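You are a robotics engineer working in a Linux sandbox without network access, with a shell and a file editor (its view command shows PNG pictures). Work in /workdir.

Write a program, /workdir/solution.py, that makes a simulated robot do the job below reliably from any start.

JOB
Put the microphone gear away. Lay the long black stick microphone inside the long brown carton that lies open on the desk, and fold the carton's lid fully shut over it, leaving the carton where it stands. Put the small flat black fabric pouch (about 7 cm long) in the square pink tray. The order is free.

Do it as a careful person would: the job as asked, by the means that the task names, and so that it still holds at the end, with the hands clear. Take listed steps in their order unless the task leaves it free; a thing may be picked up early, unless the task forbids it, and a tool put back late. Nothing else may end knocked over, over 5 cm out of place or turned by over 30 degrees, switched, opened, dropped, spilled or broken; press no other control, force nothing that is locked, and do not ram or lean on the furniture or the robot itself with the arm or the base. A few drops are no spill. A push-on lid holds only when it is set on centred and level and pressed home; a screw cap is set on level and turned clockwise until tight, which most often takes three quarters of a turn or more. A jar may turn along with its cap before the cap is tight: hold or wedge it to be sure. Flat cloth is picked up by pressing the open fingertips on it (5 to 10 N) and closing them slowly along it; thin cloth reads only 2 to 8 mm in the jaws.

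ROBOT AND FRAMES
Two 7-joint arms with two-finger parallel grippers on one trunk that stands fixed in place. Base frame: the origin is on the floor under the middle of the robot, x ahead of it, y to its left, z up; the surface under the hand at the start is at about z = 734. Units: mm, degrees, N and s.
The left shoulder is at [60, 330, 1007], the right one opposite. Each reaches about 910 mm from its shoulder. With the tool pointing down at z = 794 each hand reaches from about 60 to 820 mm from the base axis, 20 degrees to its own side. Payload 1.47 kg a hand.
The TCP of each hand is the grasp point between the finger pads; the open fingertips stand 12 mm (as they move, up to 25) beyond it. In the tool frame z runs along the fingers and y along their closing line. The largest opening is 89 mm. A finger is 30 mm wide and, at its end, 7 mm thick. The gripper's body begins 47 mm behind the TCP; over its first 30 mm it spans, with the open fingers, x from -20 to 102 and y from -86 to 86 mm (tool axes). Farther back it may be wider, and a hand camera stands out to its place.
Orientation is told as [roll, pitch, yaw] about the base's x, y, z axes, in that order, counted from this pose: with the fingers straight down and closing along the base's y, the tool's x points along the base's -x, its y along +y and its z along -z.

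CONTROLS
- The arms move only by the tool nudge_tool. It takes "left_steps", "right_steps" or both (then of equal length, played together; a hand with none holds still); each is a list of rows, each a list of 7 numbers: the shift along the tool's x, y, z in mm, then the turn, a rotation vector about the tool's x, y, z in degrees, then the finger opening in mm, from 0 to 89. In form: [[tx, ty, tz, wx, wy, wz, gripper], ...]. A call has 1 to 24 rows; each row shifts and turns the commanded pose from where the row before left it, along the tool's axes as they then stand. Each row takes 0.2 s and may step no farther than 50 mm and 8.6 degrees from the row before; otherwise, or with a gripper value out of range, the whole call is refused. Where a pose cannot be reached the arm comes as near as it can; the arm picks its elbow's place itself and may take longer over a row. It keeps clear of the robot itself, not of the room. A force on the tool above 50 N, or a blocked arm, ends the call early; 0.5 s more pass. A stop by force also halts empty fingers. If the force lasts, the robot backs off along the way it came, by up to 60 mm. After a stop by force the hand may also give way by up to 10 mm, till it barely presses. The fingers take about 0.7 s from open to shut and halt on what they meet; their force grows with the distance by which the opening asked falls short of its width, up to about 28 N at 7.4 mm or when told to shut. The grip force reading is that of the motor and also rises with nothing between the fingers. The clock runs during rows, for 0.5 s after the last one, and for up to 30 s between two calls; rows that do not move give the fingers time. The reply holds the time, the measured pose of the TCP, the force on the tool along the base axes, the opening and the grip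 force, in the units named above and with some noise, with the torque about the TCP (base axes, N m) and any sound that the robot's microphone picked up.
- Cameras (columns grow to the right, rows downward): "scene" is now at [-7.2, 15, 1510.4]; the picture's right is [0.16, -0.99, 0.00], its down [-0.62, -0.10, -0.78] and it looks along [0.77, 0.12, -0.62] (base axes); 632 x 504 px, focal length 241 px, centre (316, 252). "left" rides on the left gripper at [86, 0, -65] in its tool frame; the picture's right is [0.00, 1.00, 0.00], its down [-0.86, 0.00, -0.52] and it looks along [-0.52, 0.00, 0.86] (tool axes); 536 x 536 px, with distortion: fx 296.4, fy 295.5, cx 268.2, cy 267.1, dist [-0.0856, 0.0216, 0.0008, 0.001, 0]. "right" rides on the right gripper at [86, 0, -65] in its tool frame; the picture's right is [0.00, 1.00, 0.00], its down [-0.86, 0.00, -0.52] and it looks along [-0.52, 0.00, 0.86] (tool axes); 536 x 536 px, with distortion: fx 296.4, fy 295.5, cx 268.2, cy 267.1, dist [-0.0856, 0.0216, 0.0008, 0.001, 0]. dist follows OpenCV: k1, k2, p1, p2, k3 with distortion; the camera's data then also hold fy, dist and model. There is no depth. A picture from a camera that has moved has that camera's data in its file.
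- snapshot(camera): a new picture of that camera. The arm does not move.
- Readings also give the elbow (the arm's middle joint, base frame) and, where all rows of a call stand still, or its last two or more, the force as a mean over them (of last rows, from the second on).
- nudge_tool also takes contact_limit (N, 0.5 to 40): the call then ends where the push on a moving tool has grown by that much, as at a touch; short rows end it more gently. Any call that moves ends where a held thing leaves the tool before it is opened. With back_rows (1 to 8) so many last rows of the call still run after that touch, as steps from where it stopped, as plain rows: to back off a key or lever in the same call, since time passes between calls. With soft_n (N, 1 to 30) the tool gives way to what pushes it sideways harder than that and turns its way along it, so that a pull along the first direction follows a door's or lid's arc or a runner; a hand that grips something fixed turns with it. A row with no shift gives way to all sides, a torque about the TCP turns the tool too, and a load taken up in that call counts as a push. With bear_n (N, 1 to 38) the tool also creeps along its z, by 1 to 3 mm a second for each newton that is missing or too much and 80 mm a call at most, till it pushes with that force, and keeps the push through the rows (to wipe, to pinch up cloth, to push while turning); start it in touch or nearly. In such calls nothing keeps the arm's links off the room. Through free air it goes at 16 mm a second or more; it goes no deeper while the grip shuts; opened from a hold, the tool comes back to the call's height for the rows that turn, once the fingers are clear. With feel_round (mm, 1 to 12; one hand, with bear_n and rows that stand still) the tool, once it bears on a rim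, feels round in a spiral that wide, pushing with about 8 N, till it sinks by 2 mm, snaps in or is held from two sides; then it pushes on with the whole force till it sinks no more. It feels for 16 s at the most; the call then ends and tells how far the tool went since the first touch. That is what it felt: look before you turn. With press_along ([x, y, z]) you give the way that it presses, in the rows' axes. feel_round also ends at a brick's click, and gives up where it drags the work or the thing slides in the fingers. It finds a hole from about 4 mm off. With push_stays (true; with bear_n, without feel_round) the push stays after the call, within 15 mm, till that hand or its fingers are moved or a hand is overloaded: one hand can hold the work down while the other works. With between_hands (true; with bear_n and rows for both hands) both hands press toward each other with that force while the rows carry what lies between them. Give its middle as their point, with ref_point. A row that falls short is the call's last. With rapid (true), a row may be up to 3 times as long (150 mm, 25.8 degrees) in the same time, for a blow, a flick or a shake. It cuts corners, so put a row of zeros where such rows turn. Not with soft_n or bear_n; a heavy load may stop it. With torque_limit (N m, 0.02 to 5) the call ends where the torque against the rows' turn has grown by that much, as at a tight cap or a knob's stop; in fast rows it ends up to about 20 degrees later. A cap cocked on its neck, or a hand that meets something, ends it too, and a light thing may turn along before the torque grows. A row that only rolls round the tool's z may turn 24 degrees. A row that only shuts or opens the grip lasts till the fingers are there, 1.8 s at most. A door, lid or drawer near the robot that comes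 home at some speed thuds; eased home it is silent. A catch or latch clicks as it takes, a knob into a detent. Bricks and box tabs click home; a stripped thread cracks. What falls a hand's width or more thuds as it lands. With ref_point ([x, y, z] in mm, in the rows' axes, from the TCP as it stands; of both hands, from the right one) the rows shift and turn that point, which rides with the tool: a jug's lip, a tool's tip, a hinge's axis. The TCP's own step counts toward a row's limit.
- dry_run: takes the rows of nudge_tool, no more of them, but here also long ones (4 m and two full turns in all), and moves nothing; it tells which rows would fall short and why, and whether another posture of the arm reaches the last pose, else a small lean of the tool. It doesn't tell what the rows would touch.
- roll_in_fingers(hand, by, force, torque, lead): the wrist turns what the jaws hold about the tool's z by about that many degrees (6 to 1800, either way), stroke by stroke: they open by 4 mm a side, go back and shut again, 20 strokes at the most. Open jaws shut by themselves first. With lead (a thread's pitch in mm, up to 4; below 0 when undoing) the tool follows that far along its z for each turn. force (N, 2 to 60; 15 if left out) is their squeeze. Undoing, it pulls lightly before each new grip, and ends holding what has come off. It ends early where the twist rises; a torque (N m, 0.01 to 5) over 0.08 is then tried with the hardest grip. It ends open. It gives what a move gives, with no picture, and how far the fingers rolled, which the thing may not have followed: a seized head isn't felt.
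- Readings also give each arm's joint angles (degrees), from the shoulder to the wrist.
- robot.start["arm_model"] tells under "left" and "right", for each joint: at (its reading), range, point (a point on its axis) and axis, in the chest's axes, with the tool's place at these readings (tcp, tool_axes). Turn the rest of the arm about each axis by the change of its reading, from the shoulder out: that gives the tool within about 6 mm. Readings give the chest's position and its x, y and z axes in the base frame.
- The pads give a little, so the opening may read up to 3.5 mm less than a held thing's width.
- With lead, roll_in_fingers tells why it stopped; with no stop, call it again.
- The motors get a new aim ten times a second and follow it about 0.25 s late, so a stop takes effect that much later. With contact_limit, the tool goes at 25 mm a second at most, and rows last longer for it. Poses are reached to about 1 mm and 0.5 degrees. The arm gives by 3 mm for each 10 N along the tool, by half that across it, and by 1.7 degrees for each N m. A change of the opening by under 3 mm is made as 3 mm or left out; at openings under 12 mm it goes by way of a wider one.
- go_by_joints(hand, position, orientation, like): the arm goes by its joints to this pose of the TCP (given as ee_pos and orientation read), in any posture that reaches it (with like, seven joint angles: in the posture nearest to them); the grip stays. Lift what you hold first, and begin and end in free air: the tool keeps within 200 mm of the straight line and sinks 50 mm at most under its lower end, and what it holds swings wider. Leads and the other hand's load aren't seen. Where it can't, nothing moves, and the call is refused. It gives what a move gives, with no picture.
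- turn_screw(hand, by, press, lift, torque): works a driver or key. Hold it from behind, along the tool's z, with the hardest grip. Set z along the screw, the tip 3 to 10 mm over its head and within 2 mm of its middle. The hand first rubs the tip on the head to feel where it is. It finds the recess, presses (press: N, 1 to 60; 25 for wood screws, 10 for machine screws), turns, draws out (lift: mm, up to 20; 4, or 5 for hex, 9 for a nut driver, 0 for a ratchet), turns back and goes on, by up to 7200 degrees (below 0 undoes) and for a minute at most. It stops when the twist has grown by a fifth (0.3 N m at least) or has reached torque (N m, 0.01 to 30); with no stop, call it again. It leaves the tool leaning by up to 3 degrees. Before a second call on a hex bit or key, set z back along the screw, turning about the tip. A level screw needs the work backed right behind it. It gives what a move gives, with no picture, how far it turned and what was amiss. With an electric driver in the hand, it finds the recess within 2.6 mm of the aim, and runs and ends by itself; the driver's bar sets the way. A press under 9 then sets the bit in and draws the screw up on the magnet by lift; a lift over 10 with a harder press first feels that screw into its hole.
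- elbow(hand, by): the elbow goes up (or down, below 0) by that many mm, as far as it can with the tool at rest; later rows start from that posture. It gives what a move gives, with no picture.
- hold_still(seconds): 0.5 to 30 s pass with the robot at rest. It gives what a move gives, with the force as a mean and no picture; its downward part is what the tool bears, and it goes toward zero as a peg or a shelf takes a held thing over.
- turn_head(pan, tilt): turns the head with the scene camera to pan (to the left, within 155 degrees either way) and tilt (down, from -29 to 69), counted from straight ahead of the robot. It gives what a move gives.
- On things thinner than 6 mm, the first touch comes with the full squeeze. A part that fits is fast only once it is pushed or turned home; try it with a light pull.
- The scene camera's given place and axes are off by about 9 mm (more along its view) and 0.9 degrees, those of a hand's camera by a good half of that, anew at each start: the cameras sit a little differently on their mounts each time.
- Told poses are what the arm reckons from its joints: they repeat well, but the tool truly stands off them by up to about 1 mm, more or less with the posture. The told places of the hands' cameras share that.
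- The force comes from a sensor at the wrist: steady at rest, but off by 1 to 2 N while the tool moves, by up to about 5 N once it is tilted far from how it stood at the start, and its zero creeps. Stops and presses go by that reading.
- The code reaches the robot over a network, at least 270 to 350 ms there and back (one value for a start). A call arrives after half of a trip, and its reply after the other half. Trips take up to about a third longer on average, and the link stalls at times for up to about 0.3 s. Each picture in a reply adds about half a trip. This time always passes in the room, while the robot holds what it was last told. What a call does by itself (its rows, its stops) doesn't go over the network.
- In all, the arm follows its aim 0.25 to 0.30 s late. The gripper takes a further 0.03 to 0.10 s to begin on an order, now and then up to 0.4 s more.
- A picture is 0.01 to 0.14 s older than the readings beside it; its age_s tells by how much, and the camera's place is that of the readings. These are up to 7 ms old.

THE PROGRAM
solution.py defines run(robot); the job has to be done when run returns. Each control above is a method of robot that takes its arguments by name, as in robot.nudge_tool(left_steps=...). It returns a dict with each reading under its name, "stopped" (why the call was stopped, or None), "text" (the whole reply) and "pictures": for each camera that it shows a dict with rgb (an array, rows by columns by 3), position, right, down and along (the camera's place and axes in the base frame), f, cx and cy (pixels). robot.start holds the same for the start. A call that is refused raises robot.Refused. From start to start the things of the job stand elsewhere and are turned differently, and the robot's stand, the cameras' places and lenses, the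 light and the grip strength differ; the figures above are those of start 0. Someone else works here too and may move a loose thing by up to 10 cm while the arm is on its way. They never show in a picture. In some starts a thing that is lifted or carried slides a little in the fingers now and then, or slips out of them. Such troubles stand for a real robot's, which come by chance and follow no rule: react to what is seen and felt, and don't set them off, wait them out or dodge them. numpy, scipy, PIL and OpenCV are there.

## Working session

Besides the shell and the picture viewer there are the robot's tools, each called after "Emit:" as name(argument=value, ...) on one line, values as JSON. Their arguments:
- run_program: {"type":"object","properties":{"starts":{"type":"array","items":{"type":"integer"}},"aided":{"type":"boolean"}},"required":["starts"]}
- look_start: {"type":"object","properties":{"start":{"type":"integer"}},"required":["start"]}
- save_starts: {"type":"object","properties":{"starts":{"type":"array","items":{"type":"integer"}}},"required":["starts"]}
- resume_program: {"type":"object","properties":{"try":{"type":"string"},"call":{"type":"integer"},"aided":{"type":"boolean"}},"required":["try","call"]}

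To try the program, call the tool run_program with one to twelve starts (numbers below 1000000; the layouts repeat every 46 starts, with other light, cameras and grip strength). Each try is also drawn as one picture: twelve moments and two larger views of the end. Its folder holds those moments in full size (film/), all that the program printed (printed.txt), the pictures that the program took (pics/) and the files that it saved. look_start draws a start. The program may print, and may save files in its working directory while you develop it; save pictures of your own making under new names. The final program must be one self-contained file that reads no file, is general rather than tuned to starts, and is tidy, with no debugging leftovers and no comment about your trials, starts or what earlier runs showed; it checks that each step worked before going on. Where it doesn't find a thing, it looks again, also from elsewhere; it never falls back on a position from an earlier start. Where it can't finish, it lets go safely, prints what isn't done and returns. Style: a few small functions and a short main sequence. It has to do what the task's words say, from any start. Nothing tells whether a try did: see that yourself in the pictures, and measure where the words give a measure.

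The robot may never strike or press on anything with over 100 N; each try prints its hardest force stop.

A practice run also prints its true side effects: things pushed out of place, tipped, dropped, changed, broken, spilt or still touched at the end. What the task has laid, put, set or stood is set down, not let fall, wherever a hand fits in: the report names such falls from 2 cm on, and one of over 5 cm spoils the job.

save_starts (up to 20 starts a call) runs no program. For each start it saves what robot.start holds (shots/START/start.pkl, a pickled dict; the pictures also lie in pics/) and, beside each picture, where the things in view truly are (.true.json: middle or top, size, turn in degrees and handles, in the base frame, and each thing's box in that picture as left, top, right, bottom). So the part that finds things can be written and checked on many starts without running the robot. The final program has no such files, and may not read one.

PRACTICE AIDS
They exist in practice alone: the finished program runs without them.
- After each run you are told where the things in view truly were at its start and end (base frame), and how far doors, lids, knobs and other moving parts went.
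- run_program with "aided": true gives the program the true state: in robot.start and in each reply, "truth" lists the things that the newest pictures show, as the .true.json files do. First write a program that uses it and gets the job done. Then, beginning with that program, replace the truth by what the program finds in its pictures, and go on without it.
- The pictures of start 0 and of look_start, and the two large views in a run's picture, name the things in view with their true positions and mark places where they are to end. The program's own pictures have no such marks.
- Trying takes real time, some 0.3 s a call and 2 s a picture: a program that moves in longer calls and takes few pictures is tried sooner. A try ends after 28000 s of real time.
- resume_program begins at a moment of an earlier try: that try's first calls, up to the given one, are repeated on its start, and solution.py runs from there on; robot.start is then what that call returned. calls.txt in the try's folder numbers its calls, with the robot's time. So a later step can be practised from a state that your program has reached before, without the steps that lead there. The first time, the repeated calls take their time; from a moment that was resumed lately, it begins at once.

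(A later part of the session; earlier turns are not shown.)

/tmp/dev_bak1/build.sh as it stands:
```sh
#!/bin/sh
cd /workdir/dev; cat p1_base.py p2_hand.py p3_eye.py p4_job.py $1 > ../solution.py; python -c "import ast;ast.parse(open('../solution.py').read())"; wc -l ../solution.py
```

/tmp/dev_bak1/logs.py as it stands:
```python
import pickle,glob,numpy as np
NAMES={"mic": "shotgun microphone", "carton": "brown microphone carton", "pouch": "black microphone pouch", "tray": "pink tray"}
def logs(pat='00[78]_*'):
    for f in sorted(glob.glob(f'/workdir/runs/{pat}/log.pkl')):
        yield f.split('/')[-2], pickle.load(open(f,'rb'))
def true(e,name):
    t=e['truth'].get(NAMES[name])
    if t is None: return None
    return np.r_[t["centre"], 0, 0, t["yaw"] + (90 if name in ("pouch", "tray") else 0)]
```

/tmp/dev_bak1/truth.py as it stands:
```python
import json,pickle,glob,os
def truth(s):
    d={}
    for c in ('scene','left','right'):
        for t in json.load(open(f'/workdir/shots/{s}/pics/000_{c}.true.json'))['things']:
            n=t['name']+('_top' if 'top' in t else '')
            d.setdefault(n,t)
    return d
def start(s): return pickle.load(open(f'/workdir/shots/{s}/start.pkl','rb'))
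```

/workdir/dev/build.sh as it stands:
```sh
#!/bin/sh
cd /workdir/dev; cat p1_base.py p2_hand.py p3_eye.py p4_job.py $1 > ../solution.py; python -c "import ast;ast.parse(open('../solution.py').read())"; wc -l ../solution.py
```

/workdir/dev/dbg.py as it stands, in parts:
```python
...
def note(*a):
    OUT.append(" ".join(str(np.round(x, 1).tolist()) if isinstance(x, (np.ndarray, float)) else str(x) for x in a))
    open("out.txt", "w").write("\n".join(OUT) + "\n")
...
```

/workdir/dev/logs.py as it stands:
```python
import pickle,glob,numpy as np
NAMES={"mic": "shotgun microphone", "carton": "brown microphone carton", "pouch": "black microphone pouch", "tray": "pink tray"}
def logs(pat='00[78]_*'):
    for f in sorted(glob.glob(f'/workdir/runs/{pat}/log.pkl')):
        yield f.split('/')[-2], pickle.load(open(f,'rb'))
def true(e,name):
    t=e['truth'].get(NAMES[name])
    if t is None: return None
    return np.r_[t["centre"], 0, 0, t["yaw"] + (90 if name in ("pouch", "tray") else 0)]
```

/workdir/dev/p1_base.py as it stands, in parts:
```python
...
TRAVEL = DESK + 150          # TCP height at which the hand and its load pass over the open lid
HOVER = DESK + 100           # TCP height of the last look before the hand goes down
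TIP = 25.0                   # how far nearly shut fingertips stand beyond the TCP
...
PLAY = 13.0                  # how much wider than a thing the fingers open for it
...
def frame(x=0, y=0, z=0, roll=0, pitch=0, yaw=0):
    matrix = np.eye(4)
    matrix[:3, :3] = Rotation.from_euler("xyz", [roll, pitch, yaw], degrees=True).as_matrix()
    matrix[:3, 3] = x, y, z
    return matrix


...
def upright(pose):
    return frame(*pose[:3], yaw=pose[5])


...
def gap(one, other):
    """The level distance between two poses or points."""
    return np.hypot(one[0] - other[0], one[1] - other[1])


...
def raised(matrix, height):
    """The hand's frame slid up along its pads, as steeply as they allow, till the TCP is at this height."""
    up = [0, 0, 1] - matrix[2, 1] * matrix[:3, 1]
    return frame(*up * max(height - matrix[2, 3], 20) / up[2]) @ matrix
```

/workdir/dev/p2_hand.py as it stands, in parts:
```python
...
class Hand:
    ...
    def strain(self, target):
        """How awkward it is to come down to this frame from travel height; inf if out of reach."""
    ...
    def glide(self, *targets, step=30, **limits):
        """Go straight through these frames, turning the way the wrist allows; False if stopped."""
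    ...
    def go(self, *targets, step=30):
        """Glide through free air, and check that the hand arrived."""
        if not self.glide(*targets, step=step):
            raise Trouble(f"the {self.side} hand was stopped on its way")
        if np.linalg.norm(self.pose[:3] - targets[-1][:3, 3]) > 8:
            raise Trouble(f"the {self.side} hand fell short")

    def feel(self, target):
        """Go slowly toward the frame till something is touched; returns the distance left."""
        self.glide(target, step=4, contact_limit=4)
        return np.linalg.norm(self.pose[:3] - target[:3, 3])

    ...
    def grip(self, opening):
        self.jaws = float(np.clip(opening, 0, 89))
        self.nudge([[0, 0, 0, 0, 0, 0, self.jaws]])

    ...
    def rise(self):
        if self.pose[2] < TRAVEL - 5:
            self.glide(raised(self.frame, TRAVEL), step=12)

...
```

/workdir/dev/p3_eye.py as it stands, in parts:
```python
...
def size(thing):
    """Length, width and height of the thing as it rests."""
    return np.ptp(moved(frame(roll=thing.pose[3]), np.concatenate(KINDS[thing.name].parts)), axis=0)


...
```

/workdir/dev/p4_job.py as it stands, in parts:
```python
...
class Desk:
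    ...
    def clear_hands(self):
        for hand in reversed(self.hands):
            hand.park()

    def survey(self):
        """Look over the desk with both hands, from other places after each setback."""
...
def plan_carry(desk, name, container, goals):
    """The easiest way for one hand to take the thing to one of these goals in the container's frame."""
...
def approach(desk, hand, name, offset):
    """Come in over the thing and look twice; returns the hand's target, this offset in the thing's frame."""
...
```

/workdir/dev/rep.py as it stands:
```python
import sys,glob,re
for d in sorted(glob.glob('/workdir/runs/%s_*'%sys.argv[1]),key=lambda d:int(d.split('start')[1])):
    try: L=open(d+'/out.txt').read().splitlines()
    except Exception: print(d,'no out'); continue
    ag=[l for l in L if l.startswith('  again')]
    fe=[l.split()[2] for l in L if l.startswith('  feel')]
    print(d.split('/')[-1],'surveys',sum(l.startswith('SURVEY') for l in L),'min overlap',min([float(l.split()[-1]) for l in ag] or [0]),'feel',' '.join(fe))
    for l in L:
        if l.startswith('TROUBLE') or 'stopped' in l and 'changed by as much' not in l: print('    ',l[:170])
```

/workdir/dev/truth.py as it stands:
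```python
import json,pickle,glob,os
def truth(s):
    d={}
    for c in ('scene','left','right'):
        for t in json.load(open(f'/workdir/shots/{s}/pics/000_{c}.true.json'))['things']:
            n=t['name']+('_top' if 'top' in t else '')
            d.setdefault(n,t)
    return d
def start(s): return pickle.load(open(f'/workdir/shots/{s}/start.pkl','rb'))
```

Emit:
run_program(starts=[9,19,24,5,28], aided=true)

```text
start 9: the program ran to its end; ended at 207 s after 99 calls; force stops 0; side effects: none; picture: runs/012_start9/film.png
truly, at the start (base frame, mm): shotgun microphone middle [569.0, 5.0, 748.0], turned 72.0 degrees; brown microphone carton middle [527.0, 268.0, 752.0], turned -127.0 degrees; black microphone pouch middle [445.0, 54.0, 754.0], turned 122.0 degrees; pink tray top [750.0, -220.0, 737.0], turned -90.0 degrees; brown microphone carton lid middle [567.0, 238.0, 802.0], turned to 120.0 degrees (shut 0.0, open 170.0); rechargeable battery middle [697.0, 450.0, 745.0], turned -94.0 degrees; rechargeable battery middle [735.0, 450.0, 745.0], turned -90.0 degrees; battery dish middle [735.0, 450.0, 740.0], turned -90.0 degrees
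truly, at the end (base frame, mm): brown microphone carton middle [527.0, 268.0, 752.0], turned -126.0 degrees; black microphone pouch middle [735.0, -220.0, 758.0], turned 91.0 degrees; pink tray top [751.0, -220.0, 737.0], turned -90.0 degrees; brown microphone carton lid middle [527.0, 268.0, 771.0], turned to -0.0 degrees (shut 0.0, open 170.0); rubber stamp middle [570.0, -470.0, 773.0], turned -80.0 degrees; ink pad middle [540.0, -650.0, 742.0], turned -90.0 degrees
truly, parts that move: brown microphone carton lid turns from 0 (shut) to 170 (open) degrees: 120 at the start, -0 to 120.5 on the way, -0 at the end; tester key slides from 0 (shut) to 2 (open) mm: -0 at the start, -0 to -0 on the way, -0 at the end; recorder power switch slides from 0 (shut) to 12 (open) mm: 0 at the start, 0 to 0 on the way, 0 at the end; battery charger switch slides from 0 (shut) to 12 (open) mm: 0 at the start, 0 to 0 on the way, 0 at the end; record key slides from 0 (shut) to 2 (open) mm: -0 at the start, -0 to -0 on the way, -0 at the end; gain dial turns from 0 (shut) to 240 (open) degrees: 120 at the start, 120 to 120 on the way, 120 at the end; spare microphone box lid turns from 0 (shut) to 170 (open) degrees: -0 at the start, -0 to -0 on the way, -0 at the end; stapler arm turns from 0 (shut) to 9 (open) degrees: -0 at the start, -0 to -0 on the way, -0 at the end
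Done.

start 19: the program ran to its end; ended at 206 s after 99 calls; force stops 0; side effects: none; picture: runs/012_start19/film.png
truly, at the start (base frame, mm): shotgun microphone middle [416.0, -200.0, 748.0], turned -96.0 degrees; brown microphone carton middle [450.0, 82.0, 752.0], turned -94.0 degrees; black microphone pouch middle [574.0, -35.0, 754.0], turned 93.0 degrees; pink tray top [750.0, -120.0, 737.0], turned -90.0 degrees; brown microphone carton lid middle [500.0, 78.0, 802.0], turned to 120.0 degrees (shut 0.0, open 170.0); rubber stamp middle [570.0, -370.0, 773.0], turned -80.0 degrees; spare microphone box lid middle [730.0, -280.0, 763.0], turned to -0.0 degrees (shut 0.0, open 170.0); spare lavalier microphone box middle [730.0, -280.0, 748.0], turned -98.0 degrees; stapler arm middle [761.0, -410.0, 775.0], turned to -0.0 degrees (shut 0.0, open 9.0); pink tray middle [750.0, -120.0, 749.0], turned -90.0 degrees; stapler middle [760.0, -410.0, 750.0], turned -5.0 degrees; label printer power button middle [680.0, -578.0, 817.0], slid to -0.0 (shut 0.0, open 2.0); ink pad middle [540.0, -550.0, 742.0], turned -90.0 degrees; gain dial middle [722.0, 6.0, 775.0], turned to 120.0 degrees (shut 0.0, open 240.0); label printer middle [770.0, -551.0, 799.0], turned -95.0 degrees; tester key middle [708.0, 303.0, 754.0], slid to -0.0 (shut 0.0, open 2.0)
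truly, at the end (base frame, mm): brown microphone carton middle [447.0, 83.0, 752.0], turned -94.0 degrees; black microphone pouch middle [737.0, -121.0, 758.0], turned 121.0 degrees; pink tray top [751.0, -120.0, 737.0], turned -90.0 degrees; brown microphone carton lid middle [447.0, 83.0, 771.0], turned to -0.0 degrees (shut 0.0, open 170.0); ink pad middle [540.0, -550.0, 742.0], turned -90.0 degrees; rubber stamp middle [570.0, -370.0, 773.0], turned -80.0 degrees
truly, parts that move: brown microphone carton lid turns from 0 (shut) to 170 (open) degrees: 120 at the start, -0 to 120.3 on the way, -0 at the end; spare microphone box lid turns from 0 (shut) to 170 (open) degrees: -0 at the start, -0 to -0 on the way, -0 at the end; stapler arm turns from 0 (shut) to 9 (open) degrees: -0 at the start, -0 to -0 on the way, -0 at the end; label printer power button slides from 0 (shut) to 2 (open) mm: -0 at the start, -0 to -0 on the way, -0 at the end; gain dial turns from 0 (shut) to 240 (open) degrees: 120 at the start, 120 to 120 on the way, 120 at the end; tester key slides from 0 (shut) to 2 (open) mm: -0 at the start, -0 to -0 on the way, -0 at the end; recorder power switch slides from 0 (shut) to 12 (open) mm: 0 at the start, 0 to 0 on the way, 0 at the end; record key slides from 0 (shut) to 2 (open) mm: -0 at the start, -0 to -0 on the way, -0 at the end
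Done.

start 24: the program ran to its end; ended at 213 s after 98 calls; force stops 0; side effects: none; picture: runs/012_start24/film.png
truly, at the start (base frame, mm): shotgun microphone middle [548.0, -229.0, 748.0], turned 166.0 degrees; brown microphone carton middle [604.0, 45.0, 752.0], turned -4.0 degrees; black microphone pouch middle [543.0, -80.0, 754.0], turned 81.0 degrees; pink tray top [800.0, -170.0, 737.0], turned -90.0 degrees; brown microphone carton lid middle [607.0, 95.0, 802.0], turned to 120.0 degrees (shut 0.0, open 170.0); rubber stamp middle [620.0, -420.0, 773.0], turned -80.0 degrees
truly, at the end (base frame, mm): brown microphone carton middle [603.0, 45.0, 752.0], turned -4.0 degrees; black microphone pouch middle [785.0, -172.0, 758.0], turned 91.0 degrees; pink tray top [801.0, -169.0, 737.0], turned -90.0 degrees; brown microphone carton lid middle [603.0, 45.0, 771.0], turned to -0.0 degrees (shut 0.0, open 170.0); ink pad middle [590.0, -600.0, 742.0], turned -90.0 degrees; rubber stamp middle [620.0, -420.0, 773.0], turned -80.0 degrees
truly, parts that move: brown microphone carton lid turns from 0 (shut) to 170 (open) degrees: 120 at the start, -0 to 120.3 on the way, -0 at the end; tester key slides from 0 (shut) to 2 (open) mm: -0 at the start, -0 to -0 on the way, -0 at the end; recorder power switch slides from 0 (shut) to 12 (open) mm: 0 at the start, 0 to 0 on the way, 0 at the end; record key slides from 0 (shut) to 2 (open) mm: -0 at the start, -0 to -0 on the way, -0 at the end; gain dial turns from 0 (shut) to 240 (open) degrees: 120 at the start, 120 to 120 on the way, 120 at the end; battery charger switch slides from 0 (shut) to 12 (open) mm: 0 at the start, 0 to 0 on the way, 0 at the end; spare microphone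 box lid turns from 0 (shut) to 170 (open) degrees: -0 at the start, -0 to -0 on the way, -0 at the end; stapler arm turns from 0 (shut) to 9 (open) degrees: -0 at the start, -0 to -0 on the way, -0 at the end
Done.

start 5: the program ran to its end; ended at 207 s after 98 calls; force stops 0; side effects: none; picture: runs/012_start5/film.png
truly, at the start (base frame, mm): shotgun microphone middle [457.0, -280.0, 748.0], turned 35.0 degrees; brown microphone carton middle [510.0, 216.0, 752.0], turned 0.0 degrees; black microphone pouch middle [465.0, -159.0, 754.0], turned -10.0 degrees; pink tray top [750.0, -220.0, 737.0], turned -90.0 degrees; brown microphone carton lid middle [510.0, 266.0, 802.0], turned to 120.0 degrees (shut 0.0, open 170.0); gain dial middle [722.0, -94.0, 775.0], turned to 120.0 degrees (shut 0.0, open 240.0); tester key middle [708.0, 203.0, 754.0], slid to -0.0 (shut 0.0, open 2.0); recorder power switch middle [720.0, -28.0, 768.0], slid to 0.0 (shut 0.0, open 12.0); record key middle [736.0, -66.0, 766.0], slid to -0.0 (shut 0.0, open 2.0)
truly, at the end (base frame, mm): brown microphone carton middle [510.0, 213.0, 752.0], turned 0.0 degrees; black microphone pouch middle [735.0, -223.0, 758.0], turned -90.0 degrees; pink tray top [751.0, -220.0, 737.0], turned -90.0 degrees; brown microphone carton lid middle [510.0, 213.0, 771.0], turned to -0.0 degrees (shut 0.0, open 170.0); rubber stamp middle [570.0, -470.0, 773.0], turned -80.0 degrees; ink pad middle [540.0, -650.0, 742.0], turned -90.0 degrees
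truly, parts that move: brown microphone carton lid turns from 0 (shut) to 170 (open) degrees: 120 at the start, -0 to 121 on the way, -0 at the end; gain dial turns from 0 (shut) to 240 (open) degrees: 120 at the start, 120 to 120 on the way, 120 at the end; tester key slides from 0 (shut) to 2 (open) mm: -0 at the start, -0 to -0 on the way, -0 at the end; recorder power switch slides from 0 (shut) to 12 (open) mm: 0 at the start, 0 to 0 on the way, 0 at the end; record key slides from 0 (shut) to 2 (open) mm: -0 at the start, -0 to -0 on the way, -0 at the end; battery charger switch slides from 0 (shut) to 12 (open) mm: 0 at the start, 0 to 0 on the way, 0 at the end; spare microphone box lid turns from 0 (shut) to 170 (open) degrees: -0 at the start, -0 to -0 on the way, -0 at the end; stapler arm turns from 0 (shut) to 9 (open) degrees: -0 at the start, -0 to -0 on the way, -0 at the end
Done.

start 28: the program ran to its end; ended at 261 s after 123 calls; force stops 0; side effects: none; picture: runs/012_start28/film.png
truly, at the start (base frame, mm): shotgun microphone middle [557.0, -95.0, 748.0], turned 61.0 degrees; brown microphone carton middle [524.0, 386.0, 752.0], turned -113.0 degrees; black microphone pouch middle [609.0, 85.0, 754.0], turned 60.0 degrees; pink tray top [750.0, -120.0, 737.0], turned -90.0 degrees; brown microphone carton lid middle [570.0, 366.0, 802.0], turned to 120.0 degrees (shut 0.0, open 170.0); gain dial middle [722.0, 6.0, 775.0], turned to 120.0 degrees (shut 0.0, open 240.0); recorder power switch middle [720.0, 72.0, 768.0], slid to 0.0 (shut 0.0, open 12.0); record key middle [736.0, 34.0, 766.0], slid to -0.0 (shut 0.0, open 2.0); tester key middle [708.0, 303.0, 754.0], slid to -0.0 (shut 0.0, open 2.0);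 pink tray middle [750.0, -120.0, 749.0], turned -90.0 degrees; voice recorder middle [760.0, 40.0, 749.0], turned -90.0 degrees; rechargeable battery middle [697.0, 550.0, 745.0], turned -94.0 degrees; battery tester middle [735.0, 320.0, 748.0], turned -90.0 degrees; rechargeable battery middle [735.0, 550.0, 745.0], turned -90.0 degrees; desk microphone plug middle [806.0, 70.0, 771.0], turned -90.0 degrees; battery charger switch middle [780.0, 456.0, 758.0], slid to 0.0 (shut 0.0, open 12.0)
truly, at the end (base frame, mm): brown microphone carton middle [524.0, 385.0, 752.0], turned -112.0 degrees; black microphone pouch middle [735.0, -121.0, 758.0], turned 120.0 degrees; pink tray top [750.0, -120.0, 737.0], turned -90.0 degrees; brown microphone carton lid middle [524.0, 385.0, 771.0], turned to -0.0 degrees (shut 0.0, open 170.0); ink pad middle [540.0, -550.0, 742.0], turned -90.0 degrees; rubber stamp middle [570.0, -370.0, 773.0], turned -80.0 degrees
truly, parts that move: brown microphone carton lid turns from 0 (shut) to 170 (open) degrees: 120 at the start, -0 to 120.1 on the way, -0 at the end; gain dial turns from 0 (shut) to 240 (open) degrees: 120 at the start, 120 to 120 on the way, 120 at the end; recorder power switch slides from 0 (shut) to 12 (open) mm: 0 at the start, 0 to 0 on the way, 0 at the end; record key slides from 0 (shut) to 2 (open) mm: -0 at the start, -0 to -0 on the way, -0 at the end; tester key slides from 0 (shut) to 2 (open) mm: -0 at the start, -0 to -0 on the way, -0 at the end; battery charger switch slides from 0 (shut) to 12 (open) mm: 0 at the start, 0 to 0 on the way, 0 at the end; spare microphone box lid turns from 0 (shut) to 170 (open) degrees: -0 at the start, -0 to -0 on the way, -0 at the end; stapler arm turns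 from 0 (shut) to 9 (open) degrees: -0 at the start, -0 to -0 on the way, -0 at the end
Setback: the left hand was stopped on its way
Done.
```

```bash
cd /workdir/dev; python rep.py 012; grep -H "way\b" ../runs/012_*/out.txt | grep -v TROUBLE | cut -c9-80; grep -v "^  again" ../runs/012_start28/out.txt | sed -e 's/; tra[^;]*//' -e 's/ err \[[^]]*\]//g' -e 's/stopped: stopped in/STOP/' -e 's/the force on the tool changed.*got/contact/' | cut -c1-200 | head -24
```

```text
012_start5 surveys 4 min overlap 0.82 feel 1.3 4.1 0.9 4.2 2.1 6.1
012_start9 surveys 4 min overlap 0.83 feel 1.8 6.7 0.3 4.1 3.4 4.4
012_start19 surveys 4 min overlap 0.86 feel 2.6 6.2 0.4 4.5 3.9 10.3
012_start24 surveys 4 min overlap 0.83 feel 2.3 8.2 0.7 4.1 3.1 4.2
012_start28 surveys 5 min overlap 0.81 feel 1.9 3.6 4.6 2.1 10.2 0.9 4.5
       stopped: stopped in row 7 (left hand): the held thing left the tool; the commanded pose is now the measured one [563.4, -87.9, 824.3, -0.1, 0.0, 63.2] 0.0
     TROUBLE in go the left hand was stopped on its way
012_start19/out.txt:  way [80.0, 0.0]
012_start19/out.txt:  way [0.0, 0.0]
012_start24/out.txt:  way [40.0, 0.0]
012_start24/out.txt:  way [40.0, 0.0]
012_start28/out.txt:  way [0.0, 0.0]
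012_start28/out.txt:  way [0.0, 0.0]
012_start28/out.txt:  way [0.0, 0.0]
012_start5/out.txt:  way [90.0, 0.0]
012_start5/out.txt:  way [80.0, 0.0]
012_start9/out.txt:  way [0.0, 0.0]
012_start9/out.txt:  way [100.0, 0.0]
SURVEY 6 car [527, 385, 752, 0, 0, 247] lid 118; mic [558, -96, 748, 0, 0, 62]; pou [610, 85, 754, 0, 0, 148] False False edge 390.0
 plan microphone carton left 1.6 [8.0, 0.0, 10.5, 0.0, 0.0, 0.0] [8.0, 0.9, 9.4, 9.0, 0.0, 0.0]
  feel left 1.9 [564.2, -88.6, 757.9, 0.0, 0.0, 63.4] op 42.0
  hold 28.8
  way [0.0, 0.0]
  STOP row 7 (left hand): the held thing left the tool; the commanded pose is now the measured one [563.4, -87.9, 824.3, -0.1, 0.0, 63.2] 0.0
TROUBLE in go the left hand was stopped on its way
SURVEY 12 car [526, 385, 752, 0, 0, 247] lid 119; mic [560, -96, 748, 0, 0, 63]; pou [610, 85, 754, 0, 0, 151] False False edge 390.0
 plan pouch tray right 1.9 [2.7, 0.0, 8.4, 0.0, 18.0, 0.0] [17.4, 1.4, 16.4, 0.0, 18.0, 30.0]
  STOP row 19 (right hand): contact [608.3, 83.6, 762.5, -0.1, 17.8, 145.8] 24.8
  feel right 3.6 [608.3, 83.6, 762.5, -0.1, 17.8, 145.8] op 24.8
  hold 10.8
  way [0.0, 0.0]
  hold 10.8
  STOP row 18 (right hand): contact [735.4, -120.9, 766.6, 0.0, 18.1, -149.8] 10.8
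  feel right 4.6 [735.4, -120.9, 766.6, 0.0, 18.1, -149.8] op 10.8
SURVEY 20 car [526, 385, 752, 0, 0, 247] lid 119; mic [560, -96, 748, 0, 0, 63]; pou [739, -120, 754, 0, 0, 28] False False edge 390.0
 plan microphone carton left 1.6 [8.0, 0.0, 10.5, 0.0, 0.0, 0.0] [8.0, 0.9, 9.4, 9.0, 0.0, 0.0]
  feel left 2.1 [565.8, -89.0, 758.0, -0.1, 0.0, 65.0] op 41.6
  hold 28.8
  way [0.0, 0.0]
  hold 28.8
  STOP row 20 (left hand): contact [522.0, 377.7, 768.5, 8.9, 0.2, -112.6] 28.8
  feel left 10.2 [522.0, 377.7, 768.5, 8.9, 0.2, -112.6] op 28.8
```

```bash
cd /workdir/dev; python - <<'E'
from logs import *
for n,L in logs('0*'):
    last={}; out=[]
    for i,e in enumerate(L):
        for k,t in e['truth'].items():
            if 'centre' not in t or 'lid' in k: continue
            c=np.array(t['centre'])
            if k in last and np.hypot(*(c-last[k])[:2])>12 and not(k in('shotgun microphone','black microphone pouch') and (e.get('opening',0)<35 or c[2]>760 or last[k][2]>760)):
                out.append((i,k[:14],(c-last[k]).round().tolist()))
            last[k]=c
    if out: print(n,out[:4])
E
```

```text
007_start4 [(11, 'rechargeable b', [-38.0, 0.0, 0.0])]
008_start16 [(9, 'rechargeable b', [38.0, 0.0, 0.0]), (13, 'rechargeable b', [-38.0, 0.0, 0.0]), (14, 'rechargeable b', [38.0, 0.0, 0.0]), (15, 'rechargeable b', [-76.0, 0.0, 0.0])]
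008_start22 [(13, 'rechargeable b', [38.0, 0.0, 0.0]), (14, 'rechargeable b', [-38.0, 0.0, 0.0])]
008_start3 [(7, 'brown micropho', [-1.0, 17.0, 0.0]), (8, 'brown micropho', [-6.0, 17.0, 0.0])]
008_start36 [(10, 'rechargeable b', [38.0, 0.0, 0.0]), (12, 'rechargeable b', [38.0, 0.0, 0.0])]
008_start7 [(8, 'brown micropho', [8.0, 20.0, 0.0])]
009_start26 [(8, 'shotgun microp', [-94.0, 286.0, 0.0]), (21, 'rechargeable b', [-38.0, 0.0, 0.0]), (35, 'rechargeable b', [38.0, 0.0, 0.0])]
009_start3 [(8, 'rechargeable b', [38.0, 0.0, 0.0]), (9, 'rechargeable b', [-38.0, 0.0, 0.0]), (21, 'rechargeable b', [76.0, 0.0, 0.0]), (37, 'rechargeable b', [-76.0, 0.0, 0.0])]
009_start6 [(20, 'black micropho', [18.0, -198.0, 0.0])]
010_start1 [(34, 'rechargeable b', [38.0, 0.0, 0.0]), (46, 'rechargeable b', [-38.0, 0.0, 0.0])]
010_start10 [(17, 'rechargeable b', [-38.0, 0.0, 0.0]), (28, 'rechargeable b', [38.0, 0.0, 0.0]), (40, 'rechargeable b', [-38.0, 0.0, 0.0]), (43, 'rechargeable b', [38.0, 0.0, 0.0])]
010_start17 [(9, 'rechargeable b', [38.0, 0.0, 0.0])]
010_start21 [(8, 'rechargeable b', [76.0, 0.0, 0.0]), (9, 'rechargeable b', [-76.0, 0.0, 0.0]), (22, 'rechargeable b', [76.0, 0.0, 0.0]), (32, 'rechargeable b', [-76.0, 0.0, 0.0])]
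010_start27 [(15, 'rechargeable b', [-38.0, 0.0, 0.0])]
010_start29 [(14, 'rechargeable b', [-76.0, 0.0, 0.0]), (15, 'rechargeable b', [76.0, 0.0, 0.0])]
010_start33 [(9, 'rechargeable b', [-76.0, 0.0, 0.0]), (25, 'rechargeable b', [76.0, 0.0, 0.0])]
010_start45 [(22, 'rechargeable b', [38.0, 0.0, 0.0])]
010_start5 [(14, 'rechargeable b', [38.0, 0.0, 0.0])]
011_start12 [(9, 'rechargeable b', [38.0, 0.0, 0.0]), (12, 'rechargeable b', [-38.0, 0.0, 0.0]), (14, 'rechargeable b', [38.0, 0.0, 0.0]), (18, 'rechargeable b', [-38.0, 0.0, 0.0])]
011_start18 [(9, 'rechargeable b', [38.0, 0.0, 0.0]), (15, 'rechargeable b', [-38.0, 0.0, 0.0])]
011_start19 [(8, 'shotgun microp', [-71.0, 39.0, -733.0])]
011_start24 [(26, 'shotgun microp', [12.0, 74.0, 0.0])]
011_start28 [(8, 'shotgun microp', [73.0, -34.0, 1.0])]
011_start33 [(9, 'rechargeable b', [-76.0, 0.0, 0.0])]
011_start5 [(8, 'shotgun microp', [110.0, -147.0, 1.0]), (8, 'rubber stamp', [9.0, -12.0, 0.0]), (28, 'rechargeable b', [-38.0, 0.0, 0.0]), (29, 'rechargeable b', [38.0, 0.0, 0.0])]
011_start9 [(28, 'shotgun microp', [-70.0, 99.0, 0.0]), (40, 'brown micropho', [-12.0, 7.0, 0.0])]
012_start5 [(9, 'rechargeable b', [38.0, 0.0, 0.0]), (14, 'rechargeable b', [-38.0, 0.0, 0.0]), (15, 'rechargeable b', [38.0, 0.0, 0.0])]
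```

```bash
cd /workdir/dev; cat > mkstage.py <<'E'
import sys,pickle
from truth import start
table={round(float(start(int(a.split('=')[0]))['left_ee_pos'][0]),1):a.split('=')[1] for a in sys.argv[1:]}
open('stage.py','w').write('\nSTAGES=%r\n'%table+'''
def hold_over(desk, name, goal):
    desk.least_room = -99
    plan = plan_carry(desk, name, None, [goal, goal @ frame(yaw=180)]); desk.least_room = 2
    hand = plan.hand; hand.jaws = size(desk[name])[1] + PLAY
    source = approach(desk, hand, name, plan.pick); hand.feel(source); hand.grip(0)
    hand.go(raised(source, TRAVEL), step=15); hand.go(raised(plan.place, TRAVEL), raised(plan.place, HOVER), step=20)
    return hand, plan.place
def shove(desk, hand, frames):
    hand.rise(); hand.grip(0)
    frames = min(([f @ frame(yaw=t) for f in frames] for t in (0, 180)), key=lambda fs: hand.strain(fs[0]))
    hand.go(raised(frames[0], TRAVEL), raised(frames[0], HOVER), step=20); hand.feel(frames[0]); hand.glide(*frames[1:], step=2, contact_limit=6)
    hand.glide(frames[0], step=5)
_run2 = run
def run(robot):
    global Desk
    kind = STAGES[round(float(robot.start["left_ee_pos"][0]), 1)]
    desk = Desk(robot); desk.clear_hands(); desk.survey(); C = upright(desk["carton"].pose)
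    if kind == "flat":
        P = upright(desk["pouch"].pose); hand = min(desk.hands, key=lambda h: gap(h.shoulder, P[:, 3]))
        shove(desk, hand, [P @ frame(0, 25, TIP + 10), P @ frame(0, -16, TIP + 10)])
    if kind == "wall":
        hand, at = hold_over(desk, "microphone", C @ frame(0, -76, -3.5)); hand.feel(at); hand.grip(38)
        shove(desk, hand, [C @ frame(0, -112, 13), C @ frame(0, -74, 13)])
    if kind == "pouch":
        P = upright(desk["pouch"].pose)
        hand, at = hold_over(desk, "microphone", P @ frame(0, 48, -5.5)); hand.feel(at); hand.grip(38)
        shove(desk, hand, [P @ frame(0, 85, 11), P @ frame(0, 46, 11)])
    drops = {"across": frame(0, -62, 34, yaw=70), "end": frame(55, 0, 34), "skew": frame(0, -12, 36, yaw=20), "lid": frame(0, 55, 100)}
    if kind in drops:
        hand, at = hold_over(desk, "microphone", C @ drops[kind]); hand.feel(at); hand.grip(45)
    note("STAGED", kind)
    hand.rise(); Desk = lambda robot: desk
    globals()["ROUNDS"] = 7
    _run2(robot)
''')
E
python mkstage.py 12=flat 25=wall 0=across 4=end 10=skew 2=pouch 30=lid; cat dbg.py stage.py > both.py; ./build.sh both.py
```

```text
769 ../solution.py
```

Emit:
run_program(starts=[12,25,0,4,10,2,30], aided=true)

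```text
start 12: the program ran to its end; ended at 380 s after 181 calls; force stops 0; side effects: none; picture: runs/013_start12/film.png
truly, at the start (base frame, mm): shotgun microphone middle [413.0, -183.0, 748.0], turned 77.0 degrees; brown microphone carton middle [488.0, 188.0, 752.0], turned -23.0 degrees; black microphone pouch middle [399.0, -19.0, 754.0], turned -79.0 degrees; pink tray top [700.0, -220.0, 737.0], turned -90.0 degrees; brown microphone carton lid middle [508.0, 234.0, 802.0], turned to 120.0 degrees (shut 0.0, open 170.0); tester key middle [658.0, 203.0, 754.0], slid to -0.0 (shut 0.0, open 2.0); gain dial middle [672.0, -94.0, 775.0], turned to 120.0 degrees (shut 0.0, open 240.0); recorder power switch middle [670.0, -28.0, 768.0], slid to 0.0 (shut 0.0, open 12.0); battery tester middle [685.0, 220.0, 748.0], turned -90.0 degrees; record key middle [686.0, -66.0, 766.0], slid to -0.0 (shut 0.0, open 2.0)
truly, at the end (base frame, mm): brown microphone carton middle [488.0, 189.0, 752.0], turned -23.0 degrees; black microphone pouch middle [404.0, -49.0, 740.0], turned 101.0 degrees; pink tray top [700.0, -220.0, 737.0], turned -90.0 degrees; brown microphone carton lid middle [488.0, 189.0, 771.0], turned to -0.0 degrees (shut 0.0, open 170.0); rubber stamp middle [520.0, -470.0, 773.0], turned -80.0 degrees; ink pad middle [490.0, -650.0, 742.0], turned -90.0 degrees; rechargeable battery middle [647.0, 450.0, 745.0], turned -94.0 degrees
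truly, parts that move: brown microphone carton lid turns from 0 (shut) to 170 (open) degrees: 120 at the start, -0 to 120.2 on the way, -0 at the end; tester key slides from 0 (shut) to 2 (open) mm: -0 at the start, -0 to -0 on the way, -0 at the end; gain dial turns from 0 (shut) to 240 (open) degrees: 120 at the start, 120 to 120 on the way, 120 at the end; recorder power switch slides from 0 (shut) to 12 (open) mm: 0 at the start, 0 to 0 on the way, 0 at the end; record key slides from 0 (shut) to 2 (open) mm: -0 at the start, -0 to -0 on the way, -0 at the end; battery charger switch slides from 0 (shut) to 12 (open) mm: 0 at the start, 0 to 0 on the way, 0 at the end; spare microphone box lid turns from 0 (shut) to 170 (open) degrees: -0 at the start, -0 to -0 on the way, -0 at the end; microphone head turns from 0 (shut) to 60 (open) degrees: 0 at the start, 0 to 0 on the way, 0 at the end
Setback: the pouch is not in the fingers
Setback: the pouch is not in the fingers
Setback: the pouch is not in the fingers
Setback: the pouch is not in the fingers
Not done: the pouch is not in the tray

start 25: the program ran to its end; ended at 307 s after 153 calls; force stops 0; side effects: none; picture: runs/013_start25/film.png
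truly, at the start (base frame, mm): shotgun microphone middle [554.0, -137.0, 748.0], turned -39.0 degrees; brown microphone carton middle [531.0, 312.0, 752.0], turned -17.0 degrees; black microphone pouch middle [642.0, 149.0, 754.0], turned -43.0 degrees; pink tray top [750.0, -120.0, 737.0], turned -90.0 degrees; brown microphone carton lid middle [546.0, 360.0, 802.0], turned to 120.0 degrees (shut 0.0, open 170.0); tester key middle [708.0, 303.0, 754.0], slid to -0.0 (shut 0.0, open 2.0); rechargeable battery middle [697.0, 550.0, 745.0], turned -94.0 degrees; battery tester middle [735.0, 320.0, 748.0], turned -90.0 degrees; rechargeable battery middle [735.0, 550.0, 745.0], turned -90.0 degrees; battery charger switch middle [780.0, 456.0, 758.0], slid to 0.0 (shut 0.0, open 12.0); battery dish middle [735.0, 550.0, 740.0], turned -90.0 degrees; gain dial middle [722.0, 6.0, 775.0], turned to 120.0 degrees (shut 0.0, open 240.0); rechargeable battery middle [773.0, 550.0, 745.0], turned -86.0 degrees; record key middle [736.0, 34.0, 766.0], slid to -0.0 (shut 0.0, open 2.0); recorder power switch middle [720.0, 72.0, 768.0], slid to 0.0 (shut 0.0, open 12.0); rubber stamp middle [570.0, -370.0, 773.0], turned -80.0 degrees
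truly, at the end (base frame, mm): shotgun microphone middle [520.0, 267.0, 748.0], turned -17.0 degrees; brown microphone carton middle [532.0, 314.0, 752.0], turned -17.0 degrees; black microphone pouch middle [736.0, -121.0, 758.0], turned -59.0 degrees; pink tray top [751.0, -120.0, 737.0], turned -90.0 degrees; brown microphone carton lid middle [547.0, 362.0, 802.0], turned to 120.2 degrees (shut 0.0, open 170.0); ink pad middle [540.0, -550.0, 742.0], turned -90.0 degrees; rubber stamp middle [570.0, -370.0, 773.0], turned -80.0 degrees
truly, parts that move: brown microphone carton lid turns from 0 (shut) to 170 (open) degrees: 120 at the start, 120 to 120.2 on the way, 120.2 at the end; tester key slides from 0 (shut) to 2 (open) mm: -0 at the start, -0 to -0 on the way, -0 at the end; battery charger switch slides from 0 (shut) to 12 (open) mm: 0 at the start, 0 to 0 on the way, 0 at the end; gain dial turns from 0 (shut) to 240 (open) degrees: 120 at the start, 120 to 120 on the way, 120 at the end; record key slides from 0 (shut) to 2 (open) mm: -0 at the start, -0 to -0 on the way, -0 at the end; recorder power switch slides from 0 (shut) to 12 (open) mm: 0 at the start, 0 to 0 on the way, 0 at the end; spare microphone box lid turns from 0 (shut) to 170 (open) degrees: -0 at the start, -0 to -0 on the way, -0 at the end; stapler arm turns from 0 (shut) to 9 (open) degrees: -0 at the start, -0 to -0 on the way, -0 at the end
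Setback: no hand can get at the microphone
Setback: no hand can get at the microphone
Setback: no hand can get at the microphone
Setback: no hand can get at the microphone
Setback: the fingers met something over the microphone
Not done: the microphone is not in the carton; Not done: the lid is not shut

start 0: the program crashed; ended at 46 s after 22 calls; force stops 0; side effects: none; picture: runs/013_start0/film.png
truly, at the start (base frame, mm): shotgun microphone middle [594.0, -107.0, 748.0], turned 1.0 degrees; brown microphone carton middle [556.0, 337.0, 752.0], turned 60.0 degrees; black microphone pouch middle [613.0, -177.0, 754.0], turned -15.0 degrees; pink tray top [800.0, -170.0, 737.0], turned -90.0 degrees; brown microphone carton lid middle [513.0, 362.0, 802.0], turned to 120.0 degrees (shut 0.0, open 170.0); gain dial middle [772.0, -44.0, 775.0], turned to 120.0 degrees (shut 0.0, open 240.0); recorder power switch middle [770.0, 22.0, 768.0], slid to 0.0 (shut 0.0, open 12.0); record key middle [786.0, -16.0, 766.0], slid to -0.0 (shut 0.0, open 2.0); rechargeable battery middle [747.0, 500.0, 745.0], turned -94.0 degrees; tester key middle [758.0, 253.0, 754.0], slid to -0.0 (shut 0.0, open 2.0); rechargeable battery middle [785.0, 500.0, 745.0], turned -90.0 degrees; voice recorder middle [810.0, -10.0, 749.0], turned -90.0 degrees; battery dish middle [785.0, 500.0, 740.0], turned -90.0 degrees; battery tester middle [785.0, 270.0, 748.0], turned -90.0 degrees; battery charger switch middle [830.0, 406.0, 758.0], slid to 0.0 (shut 0.0, open 12.0); pink tray middle [800.0, -170.0, 749.0], turned -90.0 degrees
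truly, at the end (base frame, mm): shotgun microphone middle [594.0, -109.0, 749.0], turned 0.0 degrees; brown microphone carton middle [556.0, 337.0, 752.0], turned 60.0 degrees; black microphone pouch middle [613.0, -177.0, 754.0], turned -15.0 degrees; brown microphone carton lid middle [513.0, 362.0, 802.0], turned to 120.0 degrees (shut 0.0, open 170.0); pink tray middle [800.0, -170.0, 749.0], turned -90.0 degrees; voice recorder middle [810.0, -10.0, 749.0], turned -90.0 degrees; spare microphone box lid middle [780.0, -330.0, 763.0], turned to -0.0 degrees (shut 0.0, open 170.0); spare lavalier microphone box middle [780.0, -330.0, 748.0], turned -98.0 degrees; rubber stamp middle [620.0, -420.0, 773.0], turned -80.0 degrees; ink pad middle [590.0, -600.0, 742.0], turned -90.0 degrees; stapler arm middle [811.0, -460.0, 775.0], turned to -0.0 degrees (shut 0.0, open 9.0); battery tester middle [785.0, 270.0, 748.0], turned -90.0 degrees; stapler middle [810.0, -460.0, 750.0], turned -5.0 degrees
truly, parts that move: brown microphone carton lid turns from 0 (shut) to 170 (open) degrees: 120 at the start, 120 to 120 on the way, 120 at the end; gain dial turns from 0 (shut) to 240 (open) degrees: 120 at the start, 120 to 120 on the way, 120 at the end; recorder power switch slides from 0 (shut) to 12 (open) mm: 0 at the start, 0 to 0 on the way, 0 at the end; record key slides from 0 (shut) to 2 (open) mm: -0 at the start, -0 to -0 on the way, -0 at the end; tester key slides from 0 (shut) to 2 (open) mm: -0 at the start, -0 to -0 on the way, -0 at the end; battery charger switch slides from 0 (shut) to 12 (open) mm: 0 at the start, 0 to 0 on the way, 0 at the end; spare microphone box lid turns from 0 (shut) to 170 (open) degrees: -0 at the start, -0 to -0 on the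 way, -0 at the end; stapler arm turns from 0 (shut) to 9 (open) degrees: -0 at the start, -0 to -0 on the way, -0 at the end
Traceback (most recent call last):
  File "solution.py", line 765, in run
    hand, at = hold_over(desk, "microphone", C @ drops[kind]); hand.feel(at); hand.grip(45)
               ~~~~~~~~~^^^^^^^^^^^^^^^^^^^^^^^^^^^^^^^^^^^^^
  File "solution.py", line 741, in hold_over
    hand.go(raised(source, TRAVEL), step=15); hand.go(raised(plan.place, TRAVEL), raised(plan.place, HOVER), step=20)
    ~~~~~~~^^^^^^^^^^^^^^^^^^^^^^^^^^^^^^^^^
  File "solution.py", line 707, in new
    try: r = old(*a, **k)
             ~~~^^^^^^^^^
  File "solution.py", line 150, in go
    raise Trouble(f"the {self.side} hand was stopped on its way")
<run_path>.Trouble: the left hand was stopped on its way

start 4: the program ran to its end; ended at 262 s after 140 calls; force stops 0; side effects: none; picture: runs/013_start4/film.png
truly, at the start (base frame, mm): shotgun microphone middle [518.0, -55.0, 748.0], turned 0.0 degrees; brown microphone carton middle [563.0, 245.0, 752.0], turned -60.0 degrees; black microphone pouch middle [641.0, 15.0, 754.0], turned 82.0 degrees; pink tray top [750.0, -170.0, 737.0], turned -90.0 degrees; brown microphone carton lid middle [606.0, 270.0, 802.0], turned to 120.0 degrees (shut 0.0, open 170.0); gain dial middle [722.0, -44.0, 775.0], turned to 120.0 degrees (shut 0.0, open 240.0); recorder power switch middle [720.0, 22.0, 768.0], slid to 0.0 (shut 0.0, open 12.0)
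truly, at the end (base frame, mm): shotgun microphone middle [594.0, 199.0, 771.0], turned -60.0 degrees; brown microphone carton middle [565.0, 245.0, 752.0], turned -60.0 degrees; black microphone pouch middle [735.0, -171.0, 758.0], turned 90.0 degrees; pink tray top [750.0, -170.0, 737.0], turned -90.0 degrees; brown microphone carton lid middle [610.0, 272.0, 801.0], turned to 124.7 degrees (shut 0.0, open 170.0); rubber stamp middle [570.0, -420.0, 773.0], turned -80.0 degrees; ink pad middle [540.0, -600.0, 742.0], turned -90.0 degrees
truly, parts that move: brown microphone carton lid turns from 0 (shut) to 170 (open) degrees: 120 at the start, 120 to 124.7 on the way, 124.7 at the end; gain dial turns from 0 (shut) to 240 (open) degrees: 120 at the start, 120 to 120 on the way, 120 at the end; recorder power switch slides from 0 (shut) to 12 (open) mm: 0 at the start, 0 to 0 on the way, 0 at the end; tester key slides from 0 (shut) to 2 (open) mm: -0 at the start, -0 to -0 on the way, -0 at the end; record key slides from 0 (shut) to 2 (open) mm: -0 at the start, -0 to -0 on the way, -0 at the end; battery charger switch slides from 0 (shut) to 12 (open) mm: 0 at the start, 0 to 0 on the way, 0 at the end; spare microphone box lid turns from 0 (shut) to 170 (open) degrees: -0 at the start, -0 to -0 on the way, -0 at the end; stapler arm turns from 0 (shut) to 9 (open) degrees: -0 at the start, -0 to -0 on the way, -0 at the end
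Setback: no hand can get at the microphone
Setback: no hand can get at the microphone
Setback: no hand can get at the microphone
Setback: no hand can get at the microphone
Setback: no hand can get at the microphone
Not done: the microphone is not in the carton; Not done: the lid is not shut

start 10: the program ran to its end; ended at 202 s after 94 calls; force stops 0; side effects: none; picture: runs/013_start10/film.png
truly, at the start (base frame, mm): shotgun microphone middle [586.0, 1.0, 748.0], turned 31.0 degrees; brown microphone carton middle [498.0, 364.0, 752.0], turned -34.0 degrees; black microphone pouch middle [432.0, 46.0, 754.0], turned 57.0 degrees; pink tray top [750.0, -170.0, 737.0], turned -90.0 degrees; brown microphone carton lid middle [526.0, 405.0, 802.0], turned to 120.0 degrees (shut 0.0, open 170.0); recorder power switch middle [720.0, 22.0, 768.0], slid to 0.0 (shut 0.0, open 12.0); gain dial middle [722.0, -44.0, 775.0], turned to 120.0 degrees (shut 0.0, open 240.0); rechargeable battery middle [697.0, 500.0, 745.0], turned -94.0 degrees; record key middle [736.0, -16.0, 766.0], slid to -0.0 (shut 0.0, open 2.0); rechargeable battery middle [735.0, 500.0, 745.0], turned -90.0 degrees; battery dish middle [735.0, 500.0, 740.0], turned -90.0 degrees; tester key middle [708.0, 253.0, 754.0], slid to -0.0 (shut 0.0, open 2.0); voice recorder middle [760.0, -10.0, 749.0], turned -90.0 degrees; battery charger switch middle [780.0, 406.0, 758.0], slid to 0.0 (shut 0.0, open 12.0); battery tester middle [735.0, 270.0, 748.0], turned -90.0 degrees; rechargeable battery middle [773.0, 500.0, 745.0], turned -86.0 degrees
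truly, at the end (base frame, mm): brown microphone carton middle [501.0, 368.0, 752.0], turned -34.0 degrees; black microphone pouch middle [735.0, -172.0, 758.0], turned 90.0 degrees; pink tray top [751.0, -170.0, 737.0], turned -90.0 degrees; brown microphone carton lid middle [501.0, 368.0, 771.0], turned to -0.0 degrees (shut 0.0, open 170.0); rubber stamp middle [570.0, -420.0, 773.0], turned -80.0 degrees; ink pad middle [540.0, -600.0, 742.0], turned -90.0 degrees
truly, parts that move: brown microphone carton lid turns from 0 (shut) to 170 (open) degrees: 120 at the start, -0 to 120.2 on the way, -0 at the end; recorder power switch slides from 0 (shut) to 12 (open) mm: 0 at the start, 0 to 0 on the way, 0 at the end; gain dial turns from 0 (shut) to 240 (open) degrees: 120 at the start, 120 to 120 on the way, 120 at the end; record key slides from 0 (shut) to 2 (open) mm: -0 at the start, -0 to -0 on the way, -0 at the end; tester key slides from 0 (shut) to 2 (open) mm: -0 at the start, -0 to -0 on the way, -0 at the end; battery charger switch slides from 0 (shut) to 12 (open) mm: 0 at the start, 0 to 0 on the way, 0 at the end; spare microphone box lid turns from 0 (shut) to 170 (open) degrees: -0 at the start, -0 to -0 on the way, -0 at the end; stapler arm turns from 0 (shut) to 9 (open) degrees: -0 at the start, -0 to -0 on the way, -0 at the end
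Done.

start 2: the program ran to its end; ended at 264 s after 137 calls; force stops 0; side effects: none; picture: runs/013_start2/film.png
truly, at the start (base frame, mm): shotgun microphone middle [458.0, -232.0, 748.0], turned 30.0 degrees; brown microphone carton middle [469.0, 17.0, 752.0], turned 98.0 degrees; black microphone pouch middle [609.0, 94.0, 754.0], turned 42.0 degrees; pink tray top [750.0, -170.0, 737.0], turned -90.0 degrees; brown microphone carton lid middle [419.0, 10.0, 802.0], turned to 120.0 degrees (shut 0.0, open 170.0); rubber stamp middle [570.0, -420.0, 773.0], turned -80.0 degrees; spare microphone box lid middle [730.0, -330.0, 763.0], turned to -0.0 degrees (shut 0.0, open 170.0); spare lavalier microphone box middle [730.0, -330.0, 748.0], turned -98.0 degrees; pink tray middle [750.0, -170.0, 749.0], turned -90.0 degrees; stapler arm middle [761.0, -460.0, 775.0], turned to -0.0 degrees (shut 0.0, open 9.0); gain dial middle [722.0, -44.0, 775.0], turned to 120.0 degrees (shut 0.0, open 240.0); stapler middle [760.0, -460.0, 750.0], turned -5.0 degrees; record key middle [736.0, -16.0, 766.0], slid to -0.0 (shut 0.0, open 2.0); ink pad middle [540.0, -600.0, 742.0], turned -90.0 degrees; tester key middle [708.0, 253.0, 754.0], slid to -0.0 (shut 0.0, open 2.0); recorder power switch middle [720.0, 22.0, 768.0], slid to 0.0 (shut 0.0, open 12.0)
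truly, at the end (base frame, mm): shotgun microphone middle [594.0, 86.0, 748.0], turned -48.0 degrees; brown microphone carton middle [469.0, 17.0, 752.0], turned 98.0 degrees; black microphone pouch middle [612.0, 97.0, 754.0], turned 42.0 degrees; pink tray top [750.0, -170.0, 737.0], turned -90.0 degrees; brown microphone carton lid middle [419.0, 10.0, 802.0], turned to 120.0 degrees (shut 0.0, open 170.0); rubber stamp middle [570.0, -420.0, 773.0], turned -80.0 degrees; ink pad middle [540.0, -600.0, 742.0], turned -90.0 degrees
truly, parts that move: brown microphone carton lid turns from 0 (shut) to 170 (open) degrees: 120 at the start, 120 to 120 on the way, 120 at the end; spare microphone box lid turns from 0 (shut) to 170 (open) degrees: -0 at the start, -0 to -0 on the way, -0 at the end; stapler arm turns from 0 (shut) to 9 (open) degrees: -0 at the start, -0 to -0 on the way, -0 at the end; gain dial turns from 0 (shut) to 240 (open) degrees: 120 at the start, 120 to 120 on the way, 120 at the end; record key slides from 0 (shut) to 2 (open) mm: -0 at the start, -0 to -0 on the way, -0 at the end; tester key slides from 0 (shut) to 2 (open) mm: -0 at the start, -0 to -0 on the way, -0 at the end; recorder power switch slides from 0 (shut) to 12 (open) mm: 0 at the start, 0 to 0 on the way, 0 at the end; battery charger switch slides from 0 (shut) to 12 (open) mm: 0 at the start, 0 to 0 on the way, 0 at the end
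Setback: no hand can get at the microphone
Setback: no hand can get at the pouch
Setback: no hand can get at the microphone
Setback: no hand can get at the pouch
Setback: the fingers met something over the microphone
Setback: no hand can get at the pouch
Not done: the microphone is not in the carton; Not done: the lid is not shut; Not done: the pouch is not in the tray

start 30: the program ran to its end; ended at 261 s after 140 calls; force stops 0; side effects: kraft box tipped; shotgun mic on the floor; kraft box was pushed out of place; shotgun mic was dropped, not set down; picture: runs/013_start30/film.png
truly, at the start (base frame, mm): shotgun microphone middle [496.0, -181.0, 748.0], turned 113.0 degrees; brown microphone carton middle [387.0, 55.0, 752.0], turned 86.0 degrees; black microphone pouch middle [562.0, 18.0, 754.0], turned -38.0 degrees; pink tray top [700.0, -170.0, 737.0], turned -90.0 degrees; brown microphone carton lid middle [337.0, 59.0, 802.0], turned to 120.0 degrees (shut 0.0, open 170.0); rubber stamp middle [520.0, -420.0, 773.0], turned -80.0 degrees; gain dial middle [672.0, -44.0, 775.0], turned to 120.0 degrees (shut 0.0, open 240.0); spare microphone box lid middle [680.0, -330.0, 763.0], turned to -0.0 degrees (shut 0.0, open 170.0); pink tray middle [700.0, -170.0, 749.0], turned -90.0 degrees; spare lavalier microphone box middle [680.0, -330.0, 748.0], turned -98.0 degrees; recorder power switch middle [670.0, 22.0, 768.0], slid to 0.0 (shut 0.0, open 12.0); record key middle [686.0, -16.0, 766.0], slid to -0.0 (shut 0.0, open 2.0); tester key middle [658.0, 253.0, 754.0], slid to -0.0 (shut 0.0, open 2.0)
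truly, at the end (base frame, mm): shotgun microphone middle [409.0, 117.0, 15.0], turned 104.0 degrees; brown microphone carton middle [202.0, 49.0, 80.0], turned 104.0 degrees; black microphone pouch middle [684.0, -171.0, 758.0], turned -90.0 degrees; pink tray top [700.0, -170.0, 737.0], turned -90.0 degrees; brown microphone carton lid middle [237.0, 58.0, 144.0], turned to 155.4 degrees (shut 0.0, open 170.0); rubber stamp middle [520.0, -420.0, 773.0], turned -80.0 degrees; ink pad middle [490.0, -600.0, 742.0], turned -90.0 degrees; rechargeable battery middle [647.0, 500.0, 745.0], turned -94.0 degrees
truly, parts that move: brown microphone carton lid turns from 0 (shut) to 170 (open) degrees: 120 at the start, 120 to 169 on the way, 155.4 at the end; gain dial turns from 0 (shut) to 240 (open) degrees: 120 at the start, 120 to 120 on the way, 120 at the end; spare microphone box lid turns from 0 (shut) to 170 (open) degrees: -0 at the start, -0 to -0 on the way, -0 at the end; recorder power switch slides from 0 (shut) to 12 (open) mm: 0 at the start, 0 to 0 on the way, 0 at the end; record key slides from 0 (shut) to 2 (open) mm: -0 at the start, -0 to -0 on the way, -0 at the end; tester key slides from 0 (shut) to 2 (open) mm: -0 at the start, -0 to -0 on the way, -0 at the end; stapler arm turns from 0 (shut) to 9 (open) degrees: -0 at the start, -0 to -0 on the way, -0 at the end; microphone head turns from 0 (shut) to 60 (open) degrees: 0 at the start, 0 to 0 on the way, 0 at the end
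Setback: the carton is not to be seen
Setback: the carton is not to be seen
Setback: the carton is not to be seen
Setback: the carton is not to be seen
Setback: the carton is not to be seen
Not done: the microphone is not in the carton; Not done: the lid is not shut
```

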